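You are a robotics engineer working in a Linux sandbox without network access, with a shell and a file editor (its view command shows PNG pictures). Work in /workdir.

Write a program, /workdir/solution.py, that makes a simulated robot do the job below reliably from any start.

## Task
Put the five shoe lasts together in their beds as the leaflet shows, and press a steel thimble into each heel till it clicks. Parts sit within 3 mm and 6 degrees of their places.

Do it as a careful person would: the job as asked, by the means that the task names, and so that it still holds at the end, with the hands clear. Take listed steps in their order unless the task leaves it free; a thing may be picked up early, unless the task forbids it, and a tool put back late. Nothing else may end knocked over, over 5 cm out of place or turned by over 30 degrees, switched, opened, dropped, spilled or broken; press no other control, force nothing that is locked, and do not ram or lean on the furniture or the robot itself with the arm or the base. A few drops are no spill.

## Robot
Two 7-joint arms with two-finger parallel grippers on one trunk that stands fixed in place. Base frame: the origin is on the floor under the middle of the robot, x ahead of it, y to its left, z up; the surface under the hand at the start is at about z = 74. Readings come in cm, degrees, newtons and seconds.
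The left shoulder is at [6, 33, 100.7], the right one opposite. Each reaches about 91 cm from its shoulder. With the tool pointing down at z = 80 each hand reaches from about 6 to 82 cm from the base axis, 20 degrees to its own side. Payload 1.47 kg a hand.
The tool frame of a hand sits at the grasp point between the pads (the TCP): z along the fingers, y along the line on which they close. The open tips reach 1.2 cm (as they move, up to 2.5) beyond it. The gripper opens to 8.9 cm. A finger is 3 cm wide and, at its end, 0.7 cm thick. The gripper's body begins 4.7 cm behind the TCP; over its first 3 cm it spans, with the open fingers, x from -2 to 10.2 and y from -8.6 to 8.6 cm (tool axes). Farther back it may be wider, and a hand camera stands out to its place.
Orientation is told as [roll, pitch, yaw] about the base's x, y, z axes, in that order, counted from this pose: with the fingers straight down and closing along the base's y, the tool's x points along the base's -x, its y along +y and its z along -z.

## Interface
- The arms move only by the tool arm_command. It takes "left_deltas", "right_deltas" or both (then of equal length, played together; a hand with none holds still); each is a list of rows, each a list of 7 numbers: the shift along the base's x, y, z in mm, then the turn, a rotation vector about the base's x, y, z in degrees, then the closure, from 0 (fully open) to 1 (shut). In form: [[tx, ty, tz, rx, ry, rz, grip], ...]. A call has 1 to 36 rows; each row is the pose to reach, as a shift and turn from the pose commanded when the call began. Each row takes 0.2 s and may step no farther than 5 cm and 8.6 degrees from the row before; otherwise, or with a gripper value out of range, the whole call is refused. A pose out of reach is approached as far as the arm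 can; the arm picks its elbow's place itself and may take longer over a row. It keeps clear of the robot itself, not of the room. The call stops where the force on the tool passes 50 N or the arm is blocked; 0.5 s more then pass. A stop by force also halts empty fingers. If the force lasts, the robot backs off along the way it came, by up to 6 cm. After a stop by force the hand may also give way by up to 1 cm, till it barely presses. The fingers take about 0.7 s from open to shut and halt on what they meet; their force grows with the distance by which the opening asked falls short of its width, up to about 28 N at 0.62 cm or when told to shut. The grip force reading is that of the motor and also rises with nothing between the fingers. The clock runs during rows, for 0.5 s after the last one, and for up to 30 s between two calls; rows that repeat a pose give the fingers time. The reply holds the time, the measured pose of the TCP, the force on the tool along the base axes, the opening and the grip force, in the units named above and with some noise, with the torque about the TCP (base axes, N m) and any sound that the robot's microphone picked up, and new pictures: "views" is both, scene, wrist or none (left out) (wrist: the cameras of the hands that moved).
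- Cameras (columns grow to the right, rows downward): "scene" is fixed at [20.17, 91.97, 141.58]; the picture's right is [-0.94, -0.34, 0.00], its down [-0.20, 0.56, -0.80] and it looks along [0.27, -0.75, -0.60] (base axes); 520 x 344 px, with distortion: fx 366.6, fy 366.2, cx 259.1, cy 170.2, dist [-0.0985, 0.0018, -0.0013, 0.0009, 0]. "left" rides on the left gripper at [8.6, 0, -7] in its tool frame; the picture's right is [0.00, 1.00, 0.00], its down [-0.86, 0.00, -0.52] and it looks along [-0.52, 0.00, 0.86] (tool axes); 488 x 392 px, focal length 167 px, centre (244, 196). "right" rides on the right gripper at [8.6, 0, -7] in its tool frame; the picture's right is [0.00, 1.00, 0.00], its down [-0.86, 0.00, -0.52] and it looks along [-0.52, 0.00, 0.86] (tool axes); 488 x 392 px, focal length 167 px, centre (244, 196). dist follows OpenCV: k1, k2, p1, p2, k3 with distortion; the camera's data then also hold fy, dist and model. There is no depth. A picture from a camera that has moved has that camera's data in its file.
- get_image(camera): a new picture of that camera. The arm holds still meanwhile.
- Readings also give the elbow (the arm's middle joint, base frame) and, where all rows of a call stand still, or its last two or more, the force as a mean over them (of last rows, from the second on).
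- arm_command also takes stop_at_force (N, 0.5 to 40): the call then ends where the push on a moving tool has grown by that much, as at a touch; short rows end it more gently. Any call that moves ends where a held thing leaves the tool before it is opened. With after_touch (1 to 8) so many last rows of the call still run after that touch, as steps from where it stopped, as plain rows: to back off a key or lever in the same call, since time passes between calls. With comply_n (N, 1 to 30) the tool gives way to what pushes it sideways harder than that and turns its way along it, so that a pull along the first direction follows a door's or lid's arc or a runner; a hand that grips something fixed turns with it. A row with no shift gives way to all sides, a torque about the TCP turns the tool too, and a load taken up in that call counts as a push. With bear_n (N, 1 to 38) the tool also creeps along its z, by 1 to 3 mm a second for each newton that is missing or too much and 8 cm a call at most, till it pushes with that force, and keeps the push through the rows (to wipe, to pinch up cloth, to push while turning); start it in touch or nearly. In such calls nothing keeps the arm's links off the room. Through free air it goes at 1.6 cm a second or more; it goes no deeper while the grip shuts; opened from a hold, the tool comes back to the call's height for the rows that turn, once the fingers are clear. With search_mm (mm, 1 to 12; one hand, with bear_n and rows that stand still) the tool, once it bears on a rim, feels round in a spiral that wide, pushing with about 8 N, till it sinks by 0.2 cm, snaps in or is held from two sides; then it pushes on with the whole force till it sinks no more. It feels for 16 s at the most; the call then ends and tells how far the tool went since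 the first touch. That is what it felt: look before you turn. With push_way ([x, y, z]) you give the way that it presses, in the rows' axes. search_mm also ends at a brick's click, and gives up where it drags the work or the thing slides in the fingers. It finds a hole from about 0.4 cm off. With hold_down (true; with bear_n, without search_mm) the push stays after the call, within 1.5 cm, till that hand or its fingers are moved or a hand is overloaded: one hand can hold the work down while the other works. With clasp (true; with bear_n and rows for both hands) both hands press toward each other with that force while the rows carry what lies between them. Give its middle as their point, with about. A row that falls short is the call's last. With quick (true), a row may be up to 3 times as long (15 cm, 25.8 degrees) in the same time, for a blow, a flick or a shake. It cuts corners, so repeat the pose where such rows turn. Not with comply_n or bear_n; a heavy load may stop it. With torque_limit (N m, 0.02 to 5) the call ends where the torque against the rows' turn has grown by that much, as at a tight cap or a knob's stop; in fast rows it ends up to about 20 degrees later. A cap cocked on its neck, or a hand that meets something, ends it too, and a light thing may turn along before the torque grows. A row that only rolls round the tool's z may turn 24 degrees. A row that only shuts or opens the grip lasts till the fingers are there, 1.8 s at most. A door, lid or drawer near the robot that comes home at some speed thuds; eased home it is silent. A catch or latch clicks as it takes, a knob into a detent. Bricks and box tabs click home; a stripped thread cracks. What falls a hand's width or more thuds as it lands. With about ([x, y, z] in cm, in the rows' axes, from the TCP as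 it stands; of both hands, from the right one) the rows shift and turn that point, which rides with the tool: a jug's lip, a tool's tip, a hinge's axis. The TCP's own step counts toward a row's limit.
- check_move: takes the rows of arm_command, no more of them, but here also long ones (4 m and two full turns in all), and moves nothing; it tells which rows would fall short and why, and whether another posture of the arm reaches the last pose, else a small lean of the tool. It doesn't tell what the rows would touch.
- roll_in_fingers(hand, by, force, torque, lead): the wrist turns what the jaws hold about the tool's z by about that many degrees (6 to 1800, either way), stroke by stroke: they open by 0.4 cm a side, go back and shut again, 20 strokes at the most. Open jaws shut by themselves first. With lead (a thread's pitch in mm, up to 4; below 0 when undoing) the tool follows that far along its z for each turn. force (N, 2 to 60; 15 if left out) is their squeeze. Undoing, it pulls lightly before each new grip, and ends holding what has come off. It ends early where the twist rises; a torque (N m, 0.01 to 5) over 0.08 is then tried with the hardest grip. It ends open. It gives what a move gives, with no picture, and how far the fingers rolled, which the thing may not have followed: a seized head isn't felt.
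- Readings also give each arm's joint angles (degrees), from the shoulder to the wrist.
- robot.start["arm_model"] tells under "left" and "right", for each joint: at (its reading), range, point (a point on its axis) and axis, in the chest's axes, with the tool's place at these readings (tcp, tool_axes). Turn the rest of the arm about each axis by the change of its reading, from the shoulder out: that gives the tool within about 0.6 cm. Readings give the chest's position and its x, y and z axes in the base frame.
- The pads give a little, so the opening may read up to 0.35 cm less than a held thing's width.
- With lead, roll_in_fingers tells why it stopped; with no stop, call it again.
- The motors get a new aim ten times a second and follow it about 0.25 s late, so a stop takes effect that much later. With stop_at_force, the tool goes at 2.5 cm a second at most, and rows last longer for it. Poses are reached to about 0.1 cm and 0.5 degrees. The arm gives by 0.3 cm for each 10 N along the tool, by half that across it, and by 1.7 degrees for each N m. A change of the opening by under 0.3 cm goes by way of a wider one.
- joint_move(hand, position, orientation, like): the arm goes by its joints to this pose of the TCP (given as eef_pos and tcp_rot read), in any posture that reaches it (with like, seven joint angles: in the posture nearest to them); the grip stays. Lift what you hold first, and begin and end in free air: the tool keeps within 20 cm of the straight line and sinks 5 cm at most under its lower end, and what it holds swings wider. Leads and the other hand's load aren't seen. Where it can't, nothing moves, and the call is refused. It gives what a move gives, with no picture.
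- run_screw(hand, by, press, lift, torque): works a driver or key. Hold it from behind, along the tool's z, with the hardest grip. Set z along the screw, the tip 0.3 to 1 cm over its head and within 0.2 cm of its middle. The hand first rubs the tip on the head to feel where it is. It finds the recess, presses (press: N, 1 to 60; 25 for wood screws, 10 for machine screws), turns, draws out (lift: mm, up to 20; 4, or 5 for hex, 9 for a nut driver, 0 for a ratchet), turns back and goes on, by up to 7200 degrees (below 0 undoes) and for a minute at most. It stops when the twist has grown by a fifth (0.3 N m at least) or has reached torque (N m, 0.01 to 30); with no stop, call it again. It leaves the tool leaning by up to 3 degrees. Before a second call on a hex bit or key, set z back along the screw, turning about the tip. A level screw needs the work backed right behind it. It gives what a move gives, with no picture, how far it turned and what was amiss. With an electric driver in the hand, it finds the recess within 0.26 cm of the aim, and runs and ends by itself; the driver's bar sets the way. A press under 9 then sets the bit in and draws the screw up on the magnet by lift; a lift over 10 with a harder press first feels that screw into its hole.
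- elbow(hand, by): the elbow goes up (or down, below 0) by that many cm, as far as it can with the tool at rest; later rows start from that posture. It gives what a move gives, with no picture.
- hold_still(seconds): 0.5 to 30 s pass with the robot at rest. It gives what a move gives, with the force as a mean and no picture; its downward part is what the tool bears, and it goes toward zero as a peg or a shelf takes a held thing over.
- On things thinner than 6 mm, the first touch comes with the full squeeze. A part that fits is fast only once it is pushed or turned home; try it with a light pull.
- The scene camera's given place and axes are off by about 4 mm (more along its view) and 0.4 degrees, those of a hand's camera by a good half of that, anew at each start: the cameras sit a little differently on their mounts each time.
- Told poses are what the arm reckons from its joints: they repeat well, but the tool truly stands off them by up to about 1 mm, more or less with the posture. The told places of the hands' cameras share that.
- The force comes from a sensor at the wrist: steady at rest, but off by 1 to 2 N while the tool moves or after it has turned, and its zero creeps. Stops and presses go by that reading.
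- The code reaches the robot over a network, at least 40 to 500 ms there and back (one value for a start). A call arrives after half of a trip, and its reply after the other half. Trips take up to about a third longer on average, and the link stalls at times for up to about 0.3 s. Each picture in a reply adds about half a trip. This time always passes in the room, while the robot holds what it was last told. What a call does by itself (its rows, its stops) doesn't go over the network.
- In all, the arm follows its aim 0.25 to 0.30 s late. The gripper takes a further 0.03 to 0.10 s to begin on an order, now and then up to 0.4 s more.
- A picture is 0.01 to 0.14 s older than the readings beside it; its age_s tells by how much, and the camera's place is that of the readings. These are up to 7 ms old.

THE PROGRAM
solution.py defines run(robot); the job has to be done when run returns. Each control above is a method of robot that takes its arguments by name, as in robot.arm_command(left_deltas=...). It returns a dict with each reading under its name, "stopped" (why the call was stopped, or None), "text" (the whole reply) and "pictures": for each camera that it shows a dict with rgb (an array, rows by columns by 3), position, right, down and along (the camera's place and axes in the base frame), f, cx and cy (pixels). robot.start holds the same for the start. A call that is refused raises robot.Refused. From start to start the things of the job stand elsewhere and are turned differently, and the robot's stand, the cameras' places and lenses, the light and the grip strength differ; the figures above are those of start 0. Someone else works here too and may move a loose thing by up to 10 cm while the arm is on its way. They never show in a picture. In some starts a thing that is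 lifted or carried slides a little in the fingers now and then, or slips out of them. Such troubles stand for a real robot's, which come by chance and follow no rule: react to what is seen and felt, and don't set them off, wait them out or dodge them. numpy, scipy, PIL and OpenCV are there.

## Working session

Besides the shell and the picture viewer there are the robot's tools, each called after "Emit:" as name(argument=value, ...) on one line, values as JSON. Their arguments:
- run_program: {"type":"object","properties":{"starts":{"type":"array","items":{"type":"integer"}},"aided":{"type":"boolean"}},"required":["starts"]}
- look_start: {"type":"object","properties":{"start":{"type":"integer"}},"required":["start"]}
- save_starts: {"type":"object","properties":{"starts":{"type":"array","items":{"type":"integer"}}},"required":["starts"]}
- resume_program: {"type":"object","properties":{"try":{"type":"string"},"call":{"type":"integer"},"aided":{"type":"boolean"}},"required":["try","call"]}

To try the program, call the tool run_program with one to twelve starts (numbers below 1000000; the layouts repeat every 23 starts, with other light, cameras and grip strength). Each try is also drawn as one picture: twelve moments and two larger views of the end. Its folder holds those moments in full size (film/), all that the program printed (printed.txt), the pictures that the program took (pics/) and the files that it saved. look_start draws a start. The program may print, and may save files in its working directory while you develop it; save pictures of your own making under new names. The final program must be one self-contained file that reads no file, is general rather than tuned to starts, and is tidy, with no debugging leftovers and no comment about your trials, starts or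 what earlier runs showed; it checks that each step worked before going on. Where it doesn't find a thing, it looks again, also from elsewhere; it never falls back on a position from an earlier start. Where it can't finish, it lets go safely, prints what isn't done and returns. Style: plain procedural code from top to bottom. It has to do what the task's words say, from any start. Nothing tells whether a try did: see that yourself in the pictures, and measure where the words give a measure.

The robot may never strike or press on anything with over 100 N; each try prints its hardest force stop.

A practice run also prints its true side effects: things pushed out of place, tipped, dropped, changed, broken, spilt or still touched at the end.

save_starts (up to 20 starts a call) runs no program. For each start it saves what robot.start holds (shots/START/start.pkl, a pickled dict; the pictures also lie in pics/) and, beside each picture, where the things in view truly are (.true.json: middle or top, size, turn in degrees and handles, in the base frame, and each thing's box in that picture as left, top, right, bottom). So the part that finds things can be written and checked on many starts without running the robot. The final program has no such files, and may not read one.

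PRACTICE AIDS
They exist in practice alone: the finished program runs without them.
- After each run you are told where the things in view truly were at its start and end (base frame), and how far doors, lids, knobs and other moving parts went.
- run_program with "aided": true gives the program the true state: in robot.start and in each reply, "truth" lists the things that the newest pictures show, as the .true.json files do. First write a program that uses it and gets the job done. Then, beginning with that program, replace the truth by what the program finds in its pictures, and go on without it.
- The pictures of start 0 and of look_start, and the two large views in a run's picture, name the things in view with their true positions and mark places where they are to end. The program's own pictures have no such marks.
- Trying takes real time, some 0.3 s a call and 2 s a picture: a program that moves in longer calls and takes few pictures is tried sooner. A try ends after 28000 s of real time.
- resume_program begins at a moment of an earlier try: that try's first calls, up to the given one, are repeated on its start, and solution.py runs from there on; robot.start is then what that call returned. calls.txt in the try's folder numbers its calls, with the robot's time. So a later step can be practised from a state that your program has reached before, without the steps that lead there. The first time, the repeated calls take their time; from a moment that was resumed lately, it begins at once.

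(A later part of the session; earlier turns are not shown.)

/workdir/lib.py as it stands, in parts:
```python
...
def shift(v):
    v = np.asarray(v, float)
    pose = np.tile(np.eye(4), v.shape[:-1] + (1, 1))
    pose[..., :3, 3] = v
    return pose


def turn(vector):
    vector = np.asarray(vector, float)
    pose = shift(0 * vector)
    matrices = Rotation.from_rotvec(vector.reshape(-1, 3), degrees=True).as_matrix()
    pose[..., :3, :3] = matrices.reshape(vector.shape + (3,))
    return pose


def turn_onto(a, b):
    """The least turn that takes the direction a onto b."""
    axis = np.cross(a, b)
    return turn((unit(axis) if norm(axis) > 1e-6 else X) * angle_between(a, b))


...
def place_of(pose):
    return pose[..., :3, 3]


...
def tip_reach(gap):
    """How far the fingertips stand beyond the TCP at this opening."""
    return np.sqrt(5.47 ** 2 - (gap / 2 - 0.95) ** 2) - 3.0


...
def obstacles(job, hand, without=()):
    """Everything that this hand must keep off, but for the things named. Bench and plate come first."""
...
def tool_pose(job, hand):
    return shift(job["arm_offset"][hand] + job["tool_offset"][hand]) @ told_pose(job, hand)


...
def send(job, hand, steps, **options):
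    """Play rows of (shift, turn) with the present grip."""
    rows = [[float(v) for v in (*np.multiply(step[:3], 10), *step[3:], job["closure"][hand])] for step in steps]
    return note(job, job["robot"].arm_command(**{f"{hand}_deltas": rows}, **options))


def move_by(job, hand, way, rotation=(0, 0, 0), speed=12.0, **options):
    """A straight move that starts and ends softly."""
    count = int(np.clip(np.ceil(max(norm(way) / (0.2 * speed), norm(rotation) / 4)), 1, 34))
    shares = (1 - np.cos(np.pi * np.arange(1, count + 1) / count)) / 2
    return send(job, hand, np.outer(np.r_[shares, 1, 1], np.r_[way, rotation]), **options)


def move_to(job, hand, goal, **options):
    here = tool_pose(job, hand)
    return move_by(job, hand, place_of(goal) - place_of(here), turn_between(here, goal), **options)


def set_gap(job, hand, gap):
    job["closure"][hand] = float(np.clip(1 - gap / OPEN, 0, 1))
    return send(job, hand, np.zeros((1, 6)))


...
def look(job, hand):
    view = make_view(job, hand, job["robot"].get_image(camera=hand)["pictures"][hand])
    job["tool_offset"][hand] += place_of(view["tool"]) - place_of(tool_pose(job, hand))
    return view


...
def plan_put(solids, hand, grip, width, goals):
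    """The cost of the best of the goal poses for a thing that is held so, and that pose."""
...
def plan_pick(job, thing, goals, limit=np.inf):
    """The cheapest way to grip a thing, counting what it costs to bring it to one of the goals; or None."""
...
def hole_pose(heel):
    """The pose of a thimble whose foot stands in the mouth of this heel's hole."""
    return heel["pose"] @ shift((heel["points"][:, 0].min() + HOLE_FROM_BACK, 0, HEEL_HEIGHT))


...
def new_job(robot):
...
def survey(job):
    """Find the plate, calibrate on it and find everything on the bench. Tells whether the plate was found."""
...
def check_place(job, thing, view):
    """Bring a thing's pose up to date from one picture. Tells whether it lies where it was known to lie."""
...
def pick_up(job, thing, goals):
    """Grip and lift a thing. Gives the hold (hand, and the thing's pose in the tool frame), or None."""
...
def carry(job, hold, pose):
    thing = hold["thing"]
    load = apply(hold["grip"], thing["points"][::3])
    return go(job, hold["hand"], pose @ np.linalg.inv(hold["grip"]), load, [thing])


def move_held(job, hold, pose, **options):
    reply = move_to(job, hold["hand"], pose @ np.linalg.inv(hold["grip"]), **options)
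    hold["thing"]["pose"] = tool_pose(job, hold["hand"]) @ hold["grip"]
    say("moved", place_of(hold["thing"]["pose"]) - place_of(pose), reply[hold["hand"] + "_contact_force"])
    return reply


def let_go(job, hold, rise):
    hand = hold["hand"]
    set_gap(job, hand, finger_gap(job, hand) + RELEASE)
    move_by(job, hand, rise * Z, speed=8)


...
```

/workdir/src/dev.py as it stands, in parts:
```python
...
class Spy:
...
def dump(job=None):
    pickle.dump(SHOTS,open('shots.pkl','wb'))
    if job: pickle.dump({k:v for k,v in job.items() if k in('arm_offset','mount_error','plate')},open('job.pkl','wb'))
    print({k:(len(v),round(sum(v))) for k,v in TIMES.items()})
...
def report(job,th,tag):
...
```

```bash
cd /workdir && cat src/e_small.py src/f_plan.py
```

```text
# ---------------------------------------------------------------- finding the leaflet, other things and thimbles

def fused_maps(views, points, flattest=0.6):
    """What the views agree on at a level grid: edges, the sheen of steel, and the share that shows colour or wood.

    An edge is a complex number at twice the angle of its normal."""
    cell = norm(points[1, 0] - points[0, 0])
    edges, sheen, coloured, weights = np.zeros((4,) + points.shape[:2])
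    for view in views:
        pixels = project(view, points)
        parts = grown((view["labels"] >= 0) & (view["labels"] != WOOD) & (norm(chroma(view["image"])) > 30), 1)
        level = sample(masked(np.log(view["image"] + 20), (view["hidden"] | parts)[..., None]), pixels)
        rows, columns = np.gradient(cv2.GaussianBlur(level, (0, 0), 0.08 / cell), cell, axis=(0, 1))
        slope = rows + 1j * columns
        edge = slope.mean(-1) ** 2 + 4 * (slope[..., 2] - slope[..., 0]) ** 2
        steepness = unit(place_of(view["camera"]) - points)[..., 2]
        weight = np.isfinite(edge) * np.clip((steepness - flattest) / 0.2, 0, 1)
        edge = np.nan_to_num(edge)
        edges = edges + weight * edge / (abs(edge) + 0.06)
        sheen += weight * np.nan_to_num(3 * level[..., 2] - 2 * level[..., 1])
        coloured += weight * (sample((view["labels"] >= 0).astype(np.float32), pixels) > 0.5)
        weights += weight
    return edges / np.maximum(weights, 1), sheen / np.maximum(weights, 1e-3), coloured / np.maximum(weights, 1e-3)


def correlate(values, kernel):
    """The real part of a map's correlation with a kernel."""
    return sum(cv2.filter2D(part(values).astype(np.float32), -1, part(kernel).astype(np.float32),
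                            borderType=cv2.BORDER_CONSTANT)
               for part in ((np.real, np.imag) if np.iscomplexobj(values) else (np.real,)))


def kernel_plane(half, cell):
    steps = np.arange(-round(half / cell), round(half / cell) + 1) * cell
    return steps[:, None] + 1j * steps


def mean_kernel(mask):
    return mask / mask.sum()


def find_leaflet(job, views):
    """The leaflet's pose, from the straight edge at its foot, or None."""
    cell = 0.15
    behind_plate = at_height(grid(np.arange(12, 40, cell), np.arange(-44, 44, cell)), TABLE - BED_FLOOR)
    points = apply(job["plate"], behind_plate)
    edges = fused_maps(views, points, 0.4)[0]
    best, pose = 0.25, None
    for yaw in np.arange(-12, 12.1, 0.5):
        spin = np.exp(1j * np.radians(yaw))
        plane = kernel_plane(26, cell) / spin
        line, within = abs(plane.real) < 0.2, abs(plane.imag) < LEAFLET[0, 1]
        kernel = mean_kernel(line & within) - 0.3 * mean_kernel(line & ~within)
        score = correlate(edges, (kernel - mean_kernel(within & (abs(plane.real + 1.4) < 0.8))) * spin ** 2)
        if score.max() > best:
            middle = behind_plate[np.unravel_index(score.argmax(), score.shape)]
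            best, pose = score.max(), job["plate"] @ shift(middle) @ turn(yaw * Z)
    return pose


def find_clutter(job, views):
    """Obstacles round the thimble block and all else of wood or colour that is no part of a last."""
    points = bench_points(job, 0.1, TABLE + BLOCK_HEIGHT)
    channels = []
    for view in views:
        known = silhouette(view, job["leaflet"], [LEAFLET])
        for thing in job["things"]:
            if thing["pose"] is not None:
                known |= grown(silhouette(view, thing["pose"], thing["pieces"]), 3)
        channels.append(masked(view["labels"] >= 0, known))
    filled = mean_seen(top_down(views, channels, points)) > 0.75
    filled &= (depth_within(job, PLATE_CORNERS, points) < -0.5) & (depth_within(job, BENCH_CORNERS, points) > 1)
    filled = cv2.morphologyEx(filled.astype(np.uint8), cv2.MORPH_CLOSE, np.ones((5, 5)))
    clutter = []
    for outline in cv2.findContours(filled, cv2.RETR_EXTERNAL, cv2.CHAIN_APPROX_NONE)[0]:
        (x, y), size, yaw = cv2.minAreaRect(points[outline[:, 0, 1], outline[:, 0, 0], :2].astype(np.float32))
        if min(size) > 1.8:
            margin, height = (0, BLOCK_HEIGHT) if max(size) > 15 else (0.6, 3.2)
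            half = np.divide(size, 2) + margin
            clutter.append(solid(shift((x, y, TABLE)) @ turn(yaw * Z), box_corners((*-half, 0), (*half, height))))
    return clutter


def thimble_scores(views, floor_points):
    """Yields how much each grid point looks like a standing thimble, and like one lying along each heading."""
    plane = kernel_plane(3, norm(floor_points[1, 0] - floor_points[0, 0]))
    ring = mean_kernel((abs(plane) > 0.25) & (abs(plane) < FLANGE_RADIUS + 0.1)) * np.exp(2j * np.angle(plane))
    edges, _, coloured = fused_maps(views, floor_points + THIMBLE_LENGTH * Z)
    yield None, 2.2 * correlate(edges, ring) - correlate(coloured, mean_kernel(abs(plane) < 0.7)) - 0.5
    edges, sheen, coloured = fused_maps(views, floor_points + (THIMBLE_RADIUS + 0.2) * Z)
    for heading in range(0, 180, 10):
        spin = np.exp(1j * np.radians(heading))
        along, aside = (plane / spin).real, (plane / spin).imag
        zones = ((0, 1.2, 0, 0.35), (0, 1, 0.8, 0.2), (0, 1, -0.8, 0.2), (1.8, 0.3, 0, 0.35), (-1.8, 0.3, 0, 0.35))
        zones = [mean_kernel((abs(along - x) < length) & (abs(aside - y) < width)) for x, length, y, width in zones]
        middle, left, right, front, back = (correlate(sheen, zone) for zone in zones)
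        ridge = np.minimum(middle - np.maximum(left, right), 2 * (middle - (front + back) / 2))
        grain = correlate(edges, -mean_kernel((abs(along) < 1.2) & (abs(aside) < 0.7)) * spin ** 2)
        yield heading, 2 * np.sqrt(np.clip(ridge, 0, 0.4)) * grain - 2 * correlate(coloured, zones[0])


def thimble_guesses(job, views, near=None, radius=0):
    """Scores and rough poses of what look like loose thimbles, best first."""
    model, guesses = new_thing("thimble"), []
    solids = obstacles(job, None, [thing for thing in job["things"] if thing["kind"] == "thimble"])
    for floor in (TABLE, PLATE_TOP - 0.2):
        points = bench_points(job, 0.125, floor, near, radius)
        on_plate = depth_within(job, PLATE_CORNERS, points) > -0.5
        usable = (on_plate == (floor > TABLE)) & (depth_within(job, BENCH_CORNERS, points) > 0)
        if not usable.any():
            continue
        left, top, width, height = cv2.boundingRect(grown(usable, 20).astype(np.uint8))
        points, usable = (values[top:top + height, left:left + width] for values in (points, usable))
        headings, scores = zip(*thimble_scores(views, points))
        best = np.max(scores, 0) * usable
        for row, column in np.argwhere((best > 0.2) & (best == cv2.dilate(best, np.ones((15, 15))))):
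            heading = headings[np.argmax([score[row, column] for score in scores])]
            pose = resting_pose(job, model, RESTS["thimble"][heading is not None], heading or 0, points[row, column])
            if ball_clearance(solids, apply(pose, model["centre"])[None], 0) > 0.2:
                guesses.append((best[row, column], pose))
    return sorted(guesses, key=lambda guess: -guess[0])


def thimble_marks(view, thing, pose):
    """Points and normals of a thimble's outline, and of the rims of the end that faces the camera."""
    points, _, normals = contour(view, thing, pose)
    eye = apply(np.linalg.inv(pose), place_of(view["camera"]))
    rims = [circle(THIMBLE_RADIUS, 0, 16)] if unit(eye)[2] < -0.4 else []
    if unit(eye - THIMBLE_LENGTH * Z)[2] > 0.4:
        rims = [circle(FLANGE_RADIUS, THIMBLE_LENGTH), circle(BORE_RADIUS, THIMBLE_LENGTH, 16)]
    return np.concatenate([points] + rims), np.concatenate(
        [normals] + [outline_normals(project(view, apply(pose, rim))) for rim in rims])


def fit_thimble(thing, views, start, freedoms, frame=None):
    """The pose near the start with the clearest edges on the thimble's marks, and their clarity from 0 to 1.

    Each freedom is the largest change (shifts and turns in the given frame) to try along one direction."""
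    frame = shift(apply(start, thing["centre"])) if frame is None else frame
    slopes = []
    for view in views:
        level = cv2.GaussianBlur(np.log(view["image"] + 20), (0, 0), 0.6)
        level = np.dstack([level.mean(2), 2 * (level[..., 2] - level[..., 1])])
        slopes.append(masked(np.dstack(np.gradient(level, axis=(1, 0))), view["hidden"][..., None]))
    values, pose, clarity = np.zeros(6), start, 0
    for scale, count in ((1, 15), (0.2, 7), (0.06, 7)):
        tries = grid(*[np.linspace(-scale, scale, count)] * len(freedoms)).reshape(-1, len(freedoms))
        tries = values + tries @ np.array(freedoms, float)
        poses = frame @ shift(tries[:, :3]) @ turn(tries[:, 3:]) @ np.linalg.inv(frame) @ start
        scores = []
        for view, slope in zip(views, slopes):
            points, normals = thimble_marks(view, thing, pose)
            seen = sample(slope, project(view, apply_each(poses, points)))
            square = norm(seen[..., :2] * normals[:, :1] + seen[..., 2:] * normals[:, 1:]) ** 2
            whole = dot(seen, seen)
            scores.append((1.5 * square - 0.5 * whole) / (whole + 0.04 * np.sqrt(whole) + 1e-9))
        scores = mean_seen(np.concatenate(scores, 1), 1)
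        values, pose, clarity = tries[scores.argmax()], poses[scores.argmax()], scores.max()
    return pose, clarity


def refine_thimble(job, thing, views, rough):
    """A resting thimble's pose, with its flange at the end where it fits better, and the fit's clarity."""
    spot = apply(rough, thing["centre"])
    heading = angle_about(X, rough[:3, 2] * (1, 1, 0), Z)
    if abs(tilt_of(rough) - 90) < 45:
        starts, freedoms = ((1, heading), (1, heading + 180)), np.diag([0.6, 0.6, 0, 0, 0, 20])[[0, 1, 5]]
    else:
        starts, freedoms = ((0, 0), (2, 0)), np.diag([0.5, 0.5, 0, 0, 0, 0])[:2]
    fits = [fit_thimble(thing, views, resting_pose(job, thing, RESTS["thimble"][rest], yaw, spot), freedoms)
            for rest, yaw in starts]
    thing["quality"] = [fit[1] for fit in fits]
    return max(fits, key=lambda fit: fit[1])


# ---------------------------------------------------------------- planning grips

STAGING_COST = 35  # of setting a thing down on the way and gripping it anew
RELEASE = 1.0  # how much the fingers open to let go
PITCHES = (0, -10, 10, -20, 20, -30, 30, -38, 38, -45, 45, -52, 52)
SKEWS = (0, -12, 12, -24, 24)
ROLLS = (0, -12, 12, -24, 24, -32, 32)


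def grip_poses(point, closing, pitch, width, under):
    """Tool poses, leaning about their closing lines, whose pads cover the point and reach so far below it."""
    down = unit(across(-Z, closing))
    level = np.cross(closing, down)
    poses = shift(0 * closing)
    poses[:, :3, :3] = np.stack([level, closing, down], -1)
    slope, lower = np.tan(np.radians(np.maximum(abs(pitch), 0.01))), np.where(pitch > 0, -1, 1)
    covered = np.minimum(under / slope, 3 * np.hypot(1, slope) - under * slope)
    corner = point + under * down + lower * level * (covered - under * slope) / 2
    corner -= down * np.maximum((width / 2 + 0.7) * abs(closing[:, 2:]) - 0.1 * width, 0) / -down[:, 2:]
    return shift(corner) @ poses @ turn(pitch * Y) @ shift(-1.5 * lower * X - tip_reach(width) * Z)


def grip_options(thing):
    """Costs, widths, whether the pads meet the thing squarely, and tool poses of the ways to grip it."""
    options = []
    for point, line, width, under, cost in GRIPS[thing["kind"]]:
        stretch = np.ones(3) if thing["kind"] == "thimble" else 1 + np.r_[BED_GROWTH, 0] * (thing["size"] - 2)
        point, width = apply(thing["pose"], point * stretch), width * norm(line * stretch)
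        line = thing["pose"][:3, :3] @ line
        is_round = thing["kind"] == "thimble" and abs(thing["pose"][2, 2]) > 0.9
        choices = grid((1, -1), range(0, 180, 15) if is_round else SKEWS, ROLLS[:1] if is_round else ROLLS, PITCHES)
        sign, skew, roll, pitch = choices.reshape(-1, 4).T[..., None]
        closing = sign * apply_each(turn(skew * Z) @ turn(roll * unit(np.cross(line, Z))), line[None])[:, 0]
        usable = abs(closing[:, 2]) < 0.6
        amiss = (abs(skew) * (not is_round) + 2 * abs(roll))[usable, 0]
        if usable.any():
            options.append((cost + amiss, width + 0 * amiss, amiss == 0,
                            grip_poses(point, closing[usable], pitch[usable], width, under)))
    return [np.concatenate(column) for column in zip(*options)]


def posture_cost(solids, hand, paths):
    """The cost of each row of tool poses: it grows with their lean and near the end of the reach."""
    joints, spare, elbow, wrist = solve_arm(hand, paths)
    spare = spare.min(-1)
    usable = (spare > 0) & (np.ptp(joints[..., 6], axis=-1) < 60) & (arm_clearance(solids, elbow, wrist).min(-1) > 0.5)
    cost = (angle_between(paths[..., 0, :3, 2], -Z) / 12) ** 2 + 5 * np.maximum(2 - spare, 0)
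    return np.where(usable, cost + np.maximum(abs(joints[..., 6]).max(-1) - 140, 0) / 2, np.inf)


def crowding_cost(solids, path, gap):
    """Grows as the hand comes near things. It may come near bench and plate, but not touch them."""
    if hand_clearance(solids[:2], path, gap).min() < 0.05:
        return np.inf
    room = hand_clearance(solids[2:], path, gap).min()
    return 6 / (min(room, 1.3) + 0.2) - 4 if room > 0.03 else np.inf


def way_in(poses, distances):
    """Tool poses backed off along the fingers."""
    return poses[..., None, :, :] @ shift(np.outer(distances, -Z))


def way_up(poses, distances):
    return shift(np.outer(distances, Z)) @ poses[..., None, :, :]


def plan_put(solids, hand, grip, width, goals):
    """The cost of the best of the goal poses for a thing that is held so, and that pose."""
    paths = way_up(goals @ np.linalg.inv(grip), (0, 1, 2.5, 4.5, 6.5))
    costs = posture_cost(solids, hand, paths[:, ::4])
    least, best = np.inf, None
    for i in np.argsort(costs):
        if costs[i] < least:
            cost = costs[i] + crowding_cost(solids, paths[i], min(width + RELEASE, OPEN))
            if cost < least:
                least, best = cost, goals[i]
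    return least, best


def plan_pick(job, thing, goals, limit=np.inf):
    """The cheapest way to grip a thing, counting what it costs to bring it to one of the goals; or None."""
    costs, widths, square, poses = grip_options(thing)
    for failed in thing["failed"]:
        costs += 25 * (abs(poses - thing["pose"] @ failed)[:, :3, :3].max((1, 2)) < 0.4)
    paths = way_in(poses, (0, 1, 2, 3.5, 5, 7))
    ends = np.concatenate([paths[:, ::5], way_up(poses, [3])], 1)
    solids = {hand: obstacles(job, hand, [thing]) for hand in HANDS}
    costs = np.array([costs + STAGING_COST * ~square + posture_cost(solids[hand], hand, ends) for hand in HANDS])
    own = [solid(thing["pose"], piece) for piece in thing["pieces"]]
    best = None
    for side, i in zip(*np.unravel_index(np.argsort(costs, None), costs.shape)):
        if costs[side, i] >= limit:
            break
        hand = HANDS[side]
        cost, opening = min((costs[side, i] + crowding_cost(solids[hand] + own, paths[i], opening), opening)
                            for opening in np.minimum(widths[i] + np.array([1.2, 2, 3.2]), OPEN))
        onward = np.inf
        if cost < limit and square[i]:
            onward, _ = plan_put(solids[hand], hand, np.linalg.inv(poses[i]) @ thing["pose"], widths[i], goals)
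            cost += min(onward, STAGING_COST)
        if cost < limit:
            limit = cost
            best = {"cost": cost, "hand": hand, "pose": poses[i], "opening": opening, "width": widths[i],
                    "square": square[i], "direct": onward < STAGING_COST}
    return best


def hole_pose(heel):
    """The pose of a thimble whose foot stands in the mouth of this heel's hole."""
    return heel["pose"] @ shift((heel["points"][:, 0].min() + HOLE_FROM_BACK, 0, HEEL_HEIGHT))
```

```bash
cd /workdir && cat src/g_survey.py src/h_work.py src/dev.py body.py; cat off.py show.py rep.py mk.sh
```

```text
# ---------------------------------------------------------------- surveying the bench

def new_job(robot):
    things = [new_thing(kind, size) for kind in ("forepart", "heel", "thimble") for size in range(len(COLOURS))]
    job = {"robot": robot, "readings": {}, "things": things, "plate": None, "leaflet": None, "clutter": [],
           "closure": dict.fromkeys(HANDS, 0.0)}
    for name, count in (("arm_offset", 3), ("tool_offset", 3), ("mount_error", 6)):
        job[name] = {hand: np.zeros(count) for hand in HANDS}
    note(job, robot.start)
    return job


def look_from(job, hand, poses):
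    """Take a picture from each of the tool poses that the hand can get to."""
    views = []
    solids = obstacles(job, hand)
    for pose in poses:
        here = tool_pose(job, hand)
        if solve_arm(hand, pose)[1] < 0 or clearance(solids, hand, pose[None], finger_gap(job, hand))[0] < 1:
            continue
        line = shift(np.linspace(place_of(here) - place_of(pose), 0, 12)) @ pose
        joints, spare, _, _ = solve_arm(hand, line)
        straight = (views and norm(turn_between(here, pose)) < 3 and spare.min() > 0 and np.ptp(joints[:, 6]) < 90
                    and clearance(solids, hand, line, finger_gap(job, hand)).min() > 1)
        if straight or go(job, hand, pose):
            move_to(job, hand, pose, speed=15)
            views.append(look(job, hand))
    return views


def sweep_poses(job, hand):
    """Tool poses from which the camera covers this hand's half of the bench."""
    stations = [(-14, y) for y in (-3, 9, 21, 33)] + [(8, y) for y in (35, 22, 9, -4)]
    poses = []
    for x, y in stations:
        pose = job["plate"] @ upright_tool((x, SIDE[hand] * (y + 8.6), 16), SIDE[hand] * 90)
        nearer = shift(np.outer(np.arange(20), -X)) @ pose
        poses.append(nearer[np.argmax(solve_arm(hand, nearer)[1] > 1)])
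    return poses


def calibration_poses(job, hand):
    """Tool poses that show the plate with the camera turned and tilted in different ways."""
    stations = (((-4, 3, 12), 0, 0), ((-7, -1, 10), -90, -20), ((-6, 5, 10), 180, 10))
    return [job["plate"] @ upright_tool((x, SIDE[hand] * y, z), SIDE[hand] * yaw) @ turn(tilt * Y)
            for (x, y, z), yaw, tilt in stations]


def survey(job):
    """Find the plate, calibrate on it and find everything on the bench. Tells whether the plate was found."""
    views = [make_view(job, hand, job["robot"].start["pictures"][hand]) for hand in HANDS]
    job["plate"] = find_plate(views)
    if job["plate"] is None:
        return False
    job["leaflet"] = job["plate"] @ shift((15, 0, TABLE - BED_FLOOR))
    views = []
    for hand in HANDS[::-1]:
        views += look_from(job, hand, sweep_poses(job, hand)) + look_from(job, hand, calibration_poses(job, hand))
    if not calibrate(job, views):
        return False
    leaflet = find_leaflet(job, views)
    if leaflet is not None:
        job["leaflet"] = leaflet
    for thing in job["things"]:
        if thing["kind"] != "thimble":
            thing["pose"] = find_part(job, thing, views)
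    job["clutter"] = find_clutter(job, views)
    find_thimbles(job, views)
    return True


def thimbles(job):
    return [thing for thing in job["things"] if thing["kind"] == "thimble"]


def find_thimbles(job, views, near=None, radius=0):
    """Give the thimbles that are not accounted for the poses of those that the views show."""
    for score, rough in thimble_guesses(job, views, near, radius):
        lost = [thing for thing in thimbles(job) if thing["pose"] is None]
        if not lost:
            return
        spot = apply(rough, lost[0]["centre"])
        if score > 0.45 and all(thing["pose"] is None or norm(centre_of(thing) - spot) > 2 for thing in thimbles(job)):
            pose, clarity = refine_thimble(job, lost[0], best_views(views, spot, 4), rough)
            if score * clarity > 0.26:
                lost[0]["pose"] = pose


def look_round(job, spot):
    """Three pictures of a spot from different sides."""
    yaw, lean = grid(range(0, 360, 30), (0, 15, 30)).reshape(-1, 2).T[..., None]
    options = []
    for hand, height in itertools.product(HANDS, (12, 17)):
        outward = unit((spot - SHOULDER[hand]) * (1, 1, 0))
        poses = shift(spot) @ turn(lean * np.cross(outward, Z)) @ turn(yaw * Z) @ POINT_DOWN
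        rows = poses[:, None] @ shift([(-5, -7, -height), (-1, 0, 1 - height), (-5, 7, -height)])
        solids = obstacles(job, hand)
        costs = posture_cost(solids, hand, rows) + height + norm(place_of(tool_pose(job, hand)) - spot) / 10
        costs[hand_clearance(solids, rows, OPEN).min(1) < 1.5] = np.inf
        options.append((costs.min(), hand, rows[costs.argmin()]))
    _, hand, poses = min(options, key=lambda option: option[0])
    return look_from(job, hand, poses)


def check_place(job, thing, view):
    """Bring a thing's pose up to date from one picture. Tells whether it lies where it was known to lie."""
    if thing["kind"] == "thimble":
        freedoms = np.diag([0.6, 0.6, 0, 0, 0, 12])[[0, 1] if abs(thing["pose"][2, 2]) > 0.9 else [0, 1, 5]]
        pose, quality = fit_thimble(thing, [view], thing["pose"], freedoms)
        there = quality > 0.33
    else:
        quality, pose = settle_on(job, thing, [part_view(job, thing, view)], thing["pose"], True)
        there = quality > 0.55
    say("check", thing["name"], quality, place_of(pose) - place_of(thing["pose"]))
    if there:
        thing["pose"] = pose
    return there


def find_again(job, thing, spot):
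    """Look for a thing round the spot where it was last known. Tells whether it was found."""
    thing["pose"], thing["failed"] = None, []
    views = look_round(job, at_height(spot[:2], TABLE + 2))
    if thing["kind"] == "thimble":
        find_thimbles(job, views, spot, 16)
    else:
        thing["pose"] = find_part(job, thing, views)
    return thing["pose"] is not None


# ---------------------------------------------------------------- picking up and putting down

def pick_up(job, thing, goals):
    """Grip and lift a thing. Gives the hold (hand, and the thing's pose in the tool frame), or None."""
    plan = plan_pick(job, thing, goals)
    if plan is None:
        return None
    hand, planned = plan["hand"], thing["pose"]
    say("plan", thing["name"], {k: v for k, v in plan.items() if k != "pose"}, plan["pose"][:3, 2], plan["pose"][:3, 0])
    grasp = np.linalg.inv(planned) @ plan["pose"]
    set_gap(job, hand, plan["opening"])
    if not go(job, hand, plan["pose"] @ shift(-7 * Z)):
        thing["failed"].append(grasp)
        return None
    if not check_place(job, thing, look(job, hand)):
        find_again(job, thing, centre_of(thing))
        return None
    report(job, thing, "hover")
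    if norm(centre_of(thing) - apply(planned, thing["centre"])) > 0.4:
        return None
    reply = move_to(job, hand, thing["pose"] @ grasp, stop_at_force=6)
    if reply["stopped"]:
        thing["failed"].append(grasp)
        move_to(job, hand, plan["pose"] @ shift(-7 * Z))
        return None
    set_gap(job, hand, 0)
    say("gap", finger_gap(job, hand), job["readings"][f"{hand}_finger_force"], job["readings"][f"{hand}_contact_force"])
    if abs(finger_gap(job, hand) - plan["width"]) > 0.9:
        set_gap(job, hand, plan["opening"])
        move_to(job, hand, plan["pose"] @ shift(-7 * Z))
        find_again(job, thing, centre_of(thing))
        return None
    hold = {"hand": hand, "thing": thing, "grip": np.linalg.inv(tool_pose(job, hand)) @ thing["pose"]}
    move_by(job, hand, 3 * Z, speed=6)
    return hold


def see_hold(job, hold):
    """Measure how the thing sits in the fingers. Gives the picture, or None if it is not there."""
    hand, thing = hold["hand"], hold["thing"]
    view = look(job, hand)
    start, frame = view["tool"] @ hold["grip"], view["tool"] @ shift(1.5 * Z)
    if thing["kind"] == "thimble":
        pose, quality = fit_thimble(thing, [view], start, np.diag([0.6, 0, 0.6, 0, 14, 0])[::2], frame)
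    else:
        pose, quality = fit_outline(job, thing, [part_view(job, thing, view)], start, (0.3, 0.02, 0.3, 1, 5, 2), frame)
    grip = np.linalg.inv(view["tool"]) @ pose
    say("hold", quality, apply(grip, thing["centre"]) - apply(hold["grip"], thing["centre"]), turn_between(hold["grip"], grip), finger_gap(job, hand))
    hold["grip"], thing["pose"] = grip, pose
    report(job, thing, "held")
    return view if finger_gap(job, hand) > 0.6 else None


def carry(job, hold, pose):
    thing = hold["thing"]
    load = apply(hold["grip"], thing["points"][::3])
    return go(job, hold["hand"], pose @ np.linalg.inv(hold["grip"]), load, [thing])


def move_held(job, hold, pose, **options):
    reply = move_to(job, hold["hand"], pose @ np.linalg.inv(hold["grip"]), **options)
    hold["thing"]["pose"] = tool_pose(job, hold["hand"]) @ hold["grip"]
    say("moved", place_of(hold["thing"]["pose"]) - place_of(pose), reply[hold["hand"] + "_contact_force"])
    return reply


def let_go(job, hold, rise):
    hand = hold["hand"]
    set_gap(job, hand, finger_gap(job, hand) + RELEASE)
    move_by(job, hand, rise * Z, speed=8)


def assemble(job, thing, goals, above, force):
    for _ in range(3):
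        hold = pick_up(job, thing, goals) if thing["pose"] is not None else None
        if hold:
            break
    if not hold or not see_hold(job, hold):
        return False
    hand = hold["hand"]
    cost, goal = plan_put(obstacles(job, hand, [thing]), hand, hold["grip"], finger_gap(job, hand), goals)
    if goal is None:
        move_by(job, hand, -3 * Z, stop_at_force=5)
        let_go(job, hold, 7)
        return False
    carry(job, hold, shift((above + 0.7) * Z) @ goal)
    view = see_hold(job, hold)
    if view is None:
        return False
    move_held(job, hold, shift(above * Z) @ goal)
    see_hold(job, hold)
    move_held(job, hold, shift(-0.2 * Z) @ goal, stop_at_force=force)
    see_hold(job, hold)
    let_go(job, hold, 6 if thing["kind"] != "thimble" else 2.5)
    view = look(job, hand)
    if thing["kind"] != "thimble":
        check_place(job, thing, view)
    report(job, thing, "put")
    return hand



# ---- development only
import pickle, time
SHOTS=[];TIMES={}
class Spy:
    def __init__(s,r): s.r=r; s.start=r.start; s.Refused=r.Refused; s.truth=r.start.get('truth'); s.n=0
    def __getattr__(s,name):
        def f(**k):
            t=time.time(); s.n+=1
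            try: r=getattr(s.r,name)(**k)
            except s.Refused as e: print('REFUSED',name,e); raise
            finally: TIMES.setdefault(name,[]).append(time.time()-t)
            if r.get('stopped'): print('  [%d] stop:'%s.n,r['stopped'][:90])
            for key in r:
                if 'sound' in key and r[key]: print('  [%d]'%s.n,key,r[key])
            if r.get('truth') and r.get('pictures'): s.truth=r['truth']
            return r
        return f
_make_view=make_view
def make_view(job,hand,picture):
    v=_make_view(job,hand,picture)
    SHOTS.append(dict(hand=hand,picture=picture,gap=v['gap'],truth=job['robot'].truth,tag=job.get('tag'),call=job['robot'].n)); v['n']=len(SHOTS)-1
    return v
def dump(job=None):
    pickle.dump(SHOTS,open('shots.pkl','wb'))
    if job: pickle.dump({k:v for k,v in job.items() if k in('arm_offset','mount_error','plate')},open('job.pkl','wb'))
    print({k:(len(v),round(sum(v))) for k,v in TIMES.items()})
np.set_printoptions(precision=2,suppress=True,linewidth=200)
def say(*a): print(*[round(float(x),2) if isinstance(x,float) else {k:(round(float(v),2) if isinstance(v,float) else str(v)) for k,v in x.items()} if isinstance(x,dict) else x for x in a])
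def report(job,th,tag):
    pts=th['points'];c=apply(th['pose'],(pts.min(0)+pts.max(0))/2)
    T=[t for t in job['robot'].truth or [] if t['name'].replace(' last','').replace('steel ','')==th['name']]
    SHOTS[-1].update(tag=tag,name=th['name'],pose=th['pose'])
    if T:
        t=min(T,key=lambda t:norm(c-t['centre']))
        print('   [%d] shot %d'%(job['robot'].n,len(SHOTS)-1),tag,th['name'],'est-true',c-t['centre'],'yaw %.1f/%.0f'%(angle_about(X,th['pose'][:3,0]*(1,1,0),Z),(t['yaw']+270)%360-180),'tilt %.1f/%s'%(tilt_of(th['pose']),t['tilt']),t['centre'])
    else: print('   [%d] shot %d'%(job['robot'].n,len(SHOTS)-1),tag,th['name'],c,'tilt %.1f'%tilt_of(th['pose']))
def run(robot):
    job=new_job(Spy(robot));job['tag']='sweep'
    try:
        print(survey(job));T=job['things']
        par=int(place_of(T[0]['pose'])[0]*100)
        for i,th in enumerate(T[:10]):
            costs,widths,square,poses=grip_options(th);hand=HANDS[i//5];solids=obstacles(job,hand,[th])
            paths=way_in(poses,(0,1,2,3.5,5,7))
            c=costs+posture_cost(solids,hand,paths[:,::5])+100*~square+6*((poses[:,:3,0]@th['pose'][:3,0]>0)==bool((i+par)%2))
            ok=[j for j in np.argsort(c)[:12] if c[j]<14 and crowding_cost(solids,paths[j],min(widths[j]+2,OPEN))<6]
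            if not ok: continue
            j=ok[0];P=poses[j];op=min(widths[j]+2,OPEN);set_gap(job,hand,op)
            if not go(job,hand,P@shift(-7*Z)): continue
            if not check_place(job,th,look(job,hand)): print('MOVED',th['name']);report(job,th,'moved');find_again(job,th,centre_of(th));continue
            report(job,th,'A')
            for o in ((-5,5,-7),(-5,-5,-7),(-9,0,-7)):
                Q=P@shift(o)
                if solve_arm(hand,Q)[1]>.5 and clearance(obstacles(job,hand),hand,Q[None],op)[0]>1: move_to(job,hand,Q);look(job,hand);report(job,th,'A')
            move_to(job,hand,P@shift(-7*Z))
            if not move_to(job,hand,P,stop_at_force=6)['stopped']:
                look(job,hand);report(job,th,'A0')
                set_gap(job,hand,0);print('gap',finger_gap(job,hand),widths[j]);look(job,hand);report(job,th,'B')
                move_by(job,hand,2*Z,speed=6);look(job,hand);report(job,th,'C')
                move_to(job,hand,P,stop_at_force=6,speed=2);set_gap(job,hand,op)
            move_to(job,hand,P@shift(-7*Z));check_place(job,th,look(job,hand));report(job,th,'D')
        for n,(th,heel) in enumerate(zip(T[10:],T[5:10])):
            goals=hole_pose(heel)@shift(-1.0*Z)@turn(np.outer(range(0,360,15),Z))
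            p=plan_pick(job,th,goals,16)
            if not p: continue
            hold=pick_up(job,th,goals)
            if not hold: continue
            hand=hold['hand'];look(job,hand);th['pose']=tool_pose(job,hand)@hold['grip'];report(job,th,'T')
            cost,goal=plan_put(obstacles(job,hand,[th]),hand,hold['grip'],1.6,goals);rel=np.linalg.inv(hole_pose(heel))@goal@shift(Z)
            carry(job,hold,goal@shift(4*Z));check_place(job,heel,look(job,hand));th['pose']=tool_pose(job,hand)@hold['grip'];report(job,th,'T')
            hole=hole_pose(heel)@rel;ty=tool_pose(job,hand)[:3,(n+par)%2]
            for off in (.25,.15,.08,0):
                g=shift(off*ty)@hole
                move_held(job,hold,g@shift(.3*Z));look(job,hand);report(job,th,'T')
                r=send(job,hand,np.outer(np.r_[np.arange(.08,1.2,.08),1.2,1.2],np.r_[-Z,0,0,0]),stop_at_force=3)
                th['pose']=tool_pose(job,hand)@hold['grip'];print('OFF',off,'xy'[(n+par)%2],place_of(th['pose'])-place_of(hole),r[hand+'_contact_force'])
                look(job,hand);report(job,th,'T')
                if not r['stopped']: break
                move_by(job,hand,.5*Z)
            let_go(job,hold,2.5);look(job,hand);report(job,th,'released')
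            set_gap(job,hand,0);P=tool_pose(job,hand);P[:3,:3]=(turn_onto(P[:3,2],-Z)@P)[:3,:3];P[:3,3]=place_of(hole)+4.7*Z;move_to(job,hand,P)
            for f in (4,10,16,24,36):
                r=send(job,hand,np.outer(np.arange(1,31)*(.1 if f==4 else .07),np.r_[-Z,0,0,0]),stop_at_force=f)
                print(f,place_of(tool_pose(job,hand))-place_of(hole)-tip_reach(0)*Z,r[hand+'_contact_force'])
                if 'click' in r['text']: print(r['text'],list(r))
            move_by(job,hand,5*Z);look(job,hand);th['pose']=hole@shift(-2.6*Z);report(job,th,'pressed')
    finally: dump(job)
"""offline helpers"""
import pickle,numpy as np,cv2,os,time
os.system('sh mk.sh')
from lib import *
from mont import mont
np.set_printoptions(precision=2,suppress=True,linewidth=200)
class Fake:
    def __init__(s,st): s.start=st
def load_run(d):
    s=int(d.split('start')[-1])%23
    job=new_job(Fake(pickle.load(open(f'shots/{s}/start.pkl','rb'))))
    job.update(pickle.load(open(f'runs/{d}/job.pkl','rb')))
    views=[]
    for n,S in enumerate(pickle.load(open(f'runs/{d}/shots.pkl','rb'))):
        job['readings'][S['hand']+'_finger_gap']=S['gap']
        v=make_view(job,S['hand'],S['picture']);v.update(tag=S['tag'],truth=S['truth'],n=n,call=S['call'],name=S.get('name'),pose=S.get('pose'));views.append(v)
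    return job,views
def truths(views):
    T={}
    for v in views:
        for t in v['truth'] or []: T[t['name'],tuple(np.round(t['centre']))]=t
    return list(T.values())
def u8(im): return np.clip(im,0,255).astype(np.uint8)
RUNS=['007_start%d'%s for s in (0,3,5,16,21,11)]
def true_pose(thing,t):
    P=turn((t['yaw']+90)*Z);pts=thing['points'];c=(pts.min(0)+pts.max(0))/2
    p=np.array(t['centre'])-apply(P,c);p[2]=t['foot_top_z'][0]
    return shift(p)@P
def draw(v,things,scale=3,im=None):
    im=cv2.resize(u8(v['image']) if im is None else im,None,fx=scale,fy=scale,interpolation=cv2.INTER_CUBIC)
    for th,pose in things:
        for p in contour(v,th,pose)[1]:
            if abs(p).max()<2000: cv2.circle(im,tuple(np.round((p+.5)*scale-.5).astype(int)),0 if scale<3 else 1,(255,0,255),-1)
    return im
from off import *
import sys
ims=[];cols=int(os.environ.get('C',4));sc=int(os.environ.get('S',2))
for a in sys.argv[1:]:
    if 'start' in a: job,V=load_run(a);continue
    v=V[int(a)];th=[t for t in job['things'] if t['name']==v['name']][:1]
    im=draw(v,[(t,v['pose']) for t in th],sc)
    if not os.environ.get('FULL'): im=im[20*sc:300*sc,124*sc:364*sc].copy()
    cv2.putText(im,'%s %s'%(a,v['tag']),(4,16),0,.55,(255,0,255),2);ims.append(im)
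mont(ims,cols,'v/a.png')
def rep(f,a,b):
    p=f if f.startswith('/') else '/workdir/src/'+f
    s=open(p).read();assert s.count(a)==1,(s.count(a),a);open(p,'w').write(s.replace(a,b))
cat src/[a-z]_*.py > lib.py; cat lib.py src/dev.py body.py > solution.py
```

View /workdir/start0/pics/000_scene.png

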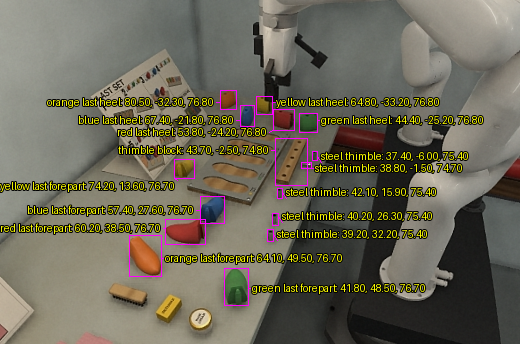

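```bash
cd /workdir && ls v runs; ls runs/009_start10; tail -75 runs/009_start10/printed.txt | cut -c1-220
```

```text
runs:
003_start0
004_start0
005_start1
005_start2
006_start1
007_start0
007_start11
007_start16
007_start21
007_start3
007_start5
008_start4
008_start9
009_start10
009_start13
009_start17
009_start7

v:
a.png
b.png
forepart.png
heel.png
left_a.png
left_b.png
right_a.png
right_b.png
scene_a.png
scene_b.png
calls.txt
film
film.png
job.pkl
pics
printed.txt
shots.pkl
solution.py
4 [0.03 0.06 0.46] [0.2, 0.0, 0.2]
  [305] stop: stopped in row 14 (right hand): the force on the tool changed by as much as was asked; the
10 [0.03 0.05 0.42] [0.2, 0.1, 0.7]
  [306] stop: stopped in row 20 (right hand): the force on the tool changed by as much as was asked; the
16 [0.16 0.02 0.41] [-0.5, 0.1, 1.3]
  [307] stop: stopped in row 30 (right hand): the force on the tool changed by as much as was asked; the
24 [0.43 0.05 0.41] [-0.9, 0.3, 2.6]
36 [0.95 0.04 0.39] [-4.8, -0.4, 25.6]
   [310] shot 114 pressed thimble est-true [-0.63 -0.07 -0.09] yaw 149.9/45 tilt 0.0/0 [75.0, -28.5, 78.5]
plan thimble {'cost': 8.38, 'hand': 'right', 'opening': 4.8, 'width': 1.6, 'square': 'True', 'direct': 'True'} [ 0.17  0.3  -0.94] [0.47 0.81 0.34]
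check thimble 0.49 [-0.2   0.09  0.  ]
   [314] shot 115 hover thimble est-true [-0.14  0.04  0.  ] yaw 0.0/-97 tilt 0.0/0 [36.2, 25.4, 75.4]
gap 1.6 27.6 [-0.1, 0.0, 0.1]
   [318] shot 116 T thimble est-true [ 0.04 -0.1   0.01] yaw 0.0/-98 tilt 0.0/3 [36.1, 25.5, 78.4]
check blue heel 0.78 [0.02 0.02 0.  ]
   [320] shot 117 T thimble est-true [ 0.01 -0.07 -0.04] yaw 24.8/-73 tilt 0.2/3 [40.1, -26.6, 84.0]
moved [-0.02 -0.05  0.05] [-0.3, 0.0, -0.2]
   [322] shot 118 T thimble est-true [ 0.06 -0.08  0.03] yaw 24.8/-73 tilt 0.2/3 [40.3, -26.7, 81.3]
  [323] stop: stopped in row 7 (right hand): the force on the tool changed by as much as was asked; the 
OFF 0.25 y [ 0.22 -0.07 -0.04] [0.2, -0.1, 0.3]
   [324] shot 119 T thimble est-true [ 0.05 -0.08 -0.05] yaw 24.8/-73 tilt 0.2/3 [40.3, -26.7, 81.0]
moved [-0.01 -0.01 -0.04] [0.1, 0.3, -0.2]
   [327] shot 120 T thimble est-true [ 0.07 -0.13  0.05] yaw 24.8/-73 tilt 0.2/3 [40.2, -26.6, 81.2]
  [328] stop: stopped in row 6 (right hand): the force on the tool changed by as much as was asked; the 
OFF 0.15 y [ 0.16 -0.01 -0.02] [-0.1, 0.0, 0.3]
   [329] shot 121 T thimble est-true [-0.01 -0.12 -0.03] yaw 24.8/-73 tilt 0.2/3 [40.3, -26.6, 81.0]
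moved [-0.03 -0.02  0.02] [-0.1, 0.0, -0.2]
   [332] shot 122 T thimble est-true [ 0.08 -0.13  0.  ] yaw 24.4/-73 tilt 0.2/3 [40.1, -26.6, 81.3]
OFF 0.08 y [ 0.05  0.04 -0.82] [-0.1, 0.0, 0.0]
   [334] shot 123 T thimble est-true [ 0.08 -0.06 -0.04] yaw 24.3/-73 tilt 0.2/3 [40.1, -26.6, 80.2]
   [337] shot 124 released thimble est-true [ 0.08 -0.06  1.56] yaw 24.3/-79 tilt 0.2/0 [40.1, -26.6, 78.6]
  [340] stop: stopped in row 22 (right hand): the force on the tool changed by as much as was asked; the
4 [0.05 0.   0.45] [0.4, 0.1, 0.4]
  [341] stop: stopped in row 9 (right hand): the force on the tool changed by as much as was asked; the 
10 [0.03 0.   0.45] [-0.8, -0.1, 0.9]
  [342] stop: stopped in row 12 (right hand): the force on the tool changed by as much as was asked; the
16 [ 0.05 -0.02  0.45] [-0.3, -0.4, 0.8]
  [343] stop: stopped in row 17 (right hand): the force on the tool changed by as much as was asked; the
24 [0.1  0.01 0.44] [0.8, 0.1, 1.7]
  [344] stop: stopped in row 24 (right hand): the force on the tool changed by as much as was asked; the
36 [0.26 0.01 0.44] [-1.5, -0.5, 3.1]
   [346] shot 125 pressed thimble est-true [-0.47 -0.1  -0.11] yaw 24.7/-79 tilt 0.0/0 [40.6, -26.6, 78.5]
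plan thimble {'cost': 3.6, 'hand': 'right', 'opening': 4.8, 'width': 1.6, 'square': 'True', 'direct': 'True'} [ 0.  0. -1.] [ 0.5  -0.87  0.  ]
check thimble 0.49 [-0.04 -0.01  0.  ]
   [349] shot 126 hover thimble est-true [0.02 0.02 0.  ] yaw 0.0/-82 tilt 0.0/0 [38.2, -18.4, 75.4]
gap 1.55 28.4 [0.0, 0.1, 0.2]
   [353] shot 127 T thimble est-true [ 0.03  0.01 -0.04] yaw 0.0/-82 tilt 0.0/0 [38.2, -18.4, 78.5]
check red heel 0.67 [-0.04  0.03  0.  ]
   [356] shot 128 T thimble est-true [-0.07 -0.04 -0.01] yaw 70.6/-11 tilt 0.0/0 [58.4, -35.1, 84.0]
moved [-0.02 -0.01  0.01] [0.0, -0.2, -0.2]
   [358] shot 129 T thimble est-true [-0.1  -0.13  0.01] yaw 70.1/-11 tilt 0.0/0 [58.6, -35.0, 81.3]
  [359] stop: stopped in row 8 (right hand): the force on the tool changed by as much as was asked; the 
OFF 0.25 x [ 0.28  0.03 -0.04] [0.1, 0.1, 0.5]
   [360] shot 130 T thimble est-true [-0.04 -0.13 -0.04] yaw 70.1/-11 tilt 0.0/0 [58.6, -35.0, 81.0]
moved [-0.04 -0.02  0.01] [0.1, 0.0, -0.1]
   [363] shot 131 T thimble est-true [-0.02 -0.05 -0.09] yaw 70.1/-11 tilt 0.0/0 [58.4, -35.1, 81.4]
  [364] stop: stopped in row 8 (right hand): the force on the tool changed by as much as was asked; the 
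OFF 0.15 x [ 0.18 -0.01 -0.04] [0.0, -0.1, 0.5]
   [365] shot 132 T thimble est-true [-0.04 -0.07 -0.04] yaw 70.1/-11 tilt 0.0/0 [58.5, -35.1, 81.0]
moved [-0.01 -0.01 -0.06] [-0.2, 0.0, -0.3]
   [368] shot 133 T thimble est-true [-0.06 -0.06 -0.06] yaw 70.1/-11 tilt 0.0/0 [58.4, -35.1, 81.3]
OFF 0.08 x [ 0.05  0.03 -0.98] [0.1, -0.1, -0.2]
   [370] shot 134 T thimble est-true [-0.07 -0.03  0.02] yaw 70.1/-11 tilt 0.0/0 [58.4, -35.1, 80.0]
   [373] shot 135 released thimble est-true [-0.07 -0.03  1.42] yaw 70.1/-5 tilt 0.0/0 [58.4, -35.1, 78.6]
  [376] stop: stopped in row 23 (right hand): the force on the tool changed by as much as was asked; the
4 [-0.   -0.05  0.43] [0.0, 0.0, 0.7]
  [377] stop: stopped in row 11 (right hand): the force on the tool changed by as much as was asked; the
10 [ 0.04 -0.03  0.43] [-0.2, 0.0, 0.8]
  [378] stop: stopped in row 15 (right hand): the force on the tool changed by as much as was asked; the
16 [-0.01 -0.03  0.43] [-0.3, 0.1, 1.4]
  [379] stop: stopped in row 22 (right hand): the force on the tool changed by as much as was asked; the
24 [ 0.33 -0.04  0.42] [-1.4, -0.3, 3.7]
36 [ 0.81 -0.06  0.37] [-8.8, 0.6, 34.3]
   [382] shot 136 pressed thimble est-true [-0.52 -0.06 -0.1 ] yaw 70.1/-5 tilt 0.0/0 [58.8, -35.1, 78.5]
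{'joint_move': (35, 73), 'arm_command': (212, 407), 'get_image': (135, 106)}
```

```bash
cd /workdir && cat > body.py <<'EOF'
def run(robot):
    job=new_job(Spy(robot));job['tag']='sweep'
    try:
        print(survey(job));T=job['things'];done=0
        for n,(th,heel) in enumerate(zip(T[10:],T[5:10])):
            goals=hole_pose(heel)@shift(-1.0*Z)@turn(np.outer(range(0,360,15),Z))
            p=plan_pick(job,th,goals,16)
            if not p: continue
            hold=pick_up(job,th,goals)
            if not hold: continue
            hand=hold['hand'];look(job,hand);th['pose']=tool_pose(job,hand)@hold['grip'];report(job,th,'T')
            cost,goal=plan_put(obstacles(job,hand,[th]),hand,hold['grip'],1.6,goals);rel=np.linalg.inv(hole_pose(heel))@goal@shift(Z)
            carry(job,hold,goal@shift(4*Z));check_place(job,heel,look(job,hand));th['pose']=tool_pose(job,hand)@hold['grip'];report(job,th,'T')
            hole=hole_pose(heel)@rel;ty=tool_pose(job,hand)[:3,n%2]
            g=shift(.25*ty)@hole
            move_held(job,hold,g@shift(.2*Z));look(job,hand);report(job,th,'T')
            t=time.time();r=send(job,hand,np.zeros((2,6)),bear_n=4,search_mm=4,push_way=[0,0,-1]);print(time.time()-t,r['text'],list(r))
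            th['pose']=tool_pose(job,hand)@hold['grip'];print('SEARCH','xy'[n%2],place_of(th['pose'])-place_of(hole),r[hand+'_contact_force'])
            look(job,hand);report(job,th,'T')
            let_go(job,hold,2.5);look(job,hand);report(job,th,'released')
            set_gap(job,hand,0);P=tool_pose(job,hand);P[:3,:3]=(turn_onto(P[:3,2],-Z)@P)[:3,:3];P[:3,3]=place_of(hole)+3.2*Z;move_to(job,hand,P)
            def tell(tag,r): print(tag,place_of(tool_pose(job,hand))-place_of(hole)-tip_reach(0)*Z,r[hand+'_contact_force'],r['clock'],repr(r['text'][:300]),[k for k in r if not k.startswith(('left','right','chest'))])
            for f in (15,28,38):
                r=send(job,hand,np.zeros((15,6)),bear_n=f);tell(f,r)
            look(job,hand);th['pose']=hole@shift(-2.6*Z);report(job,th,'pressed')
            r=send(job,hand,np.outer(np.arange(1,36)*.12,np.r_[-Z,0,0,0]));tell('plain',r)
            move_by(job,hand,5*Z);look(job,hand);th['pose']=hole@shift(-2.6*Z);report(job,th,'pressed')
            done+=1
            if done==2: break
    finally: dump(job)
EOF
sh mk.sh
```

```text
(no output)
```

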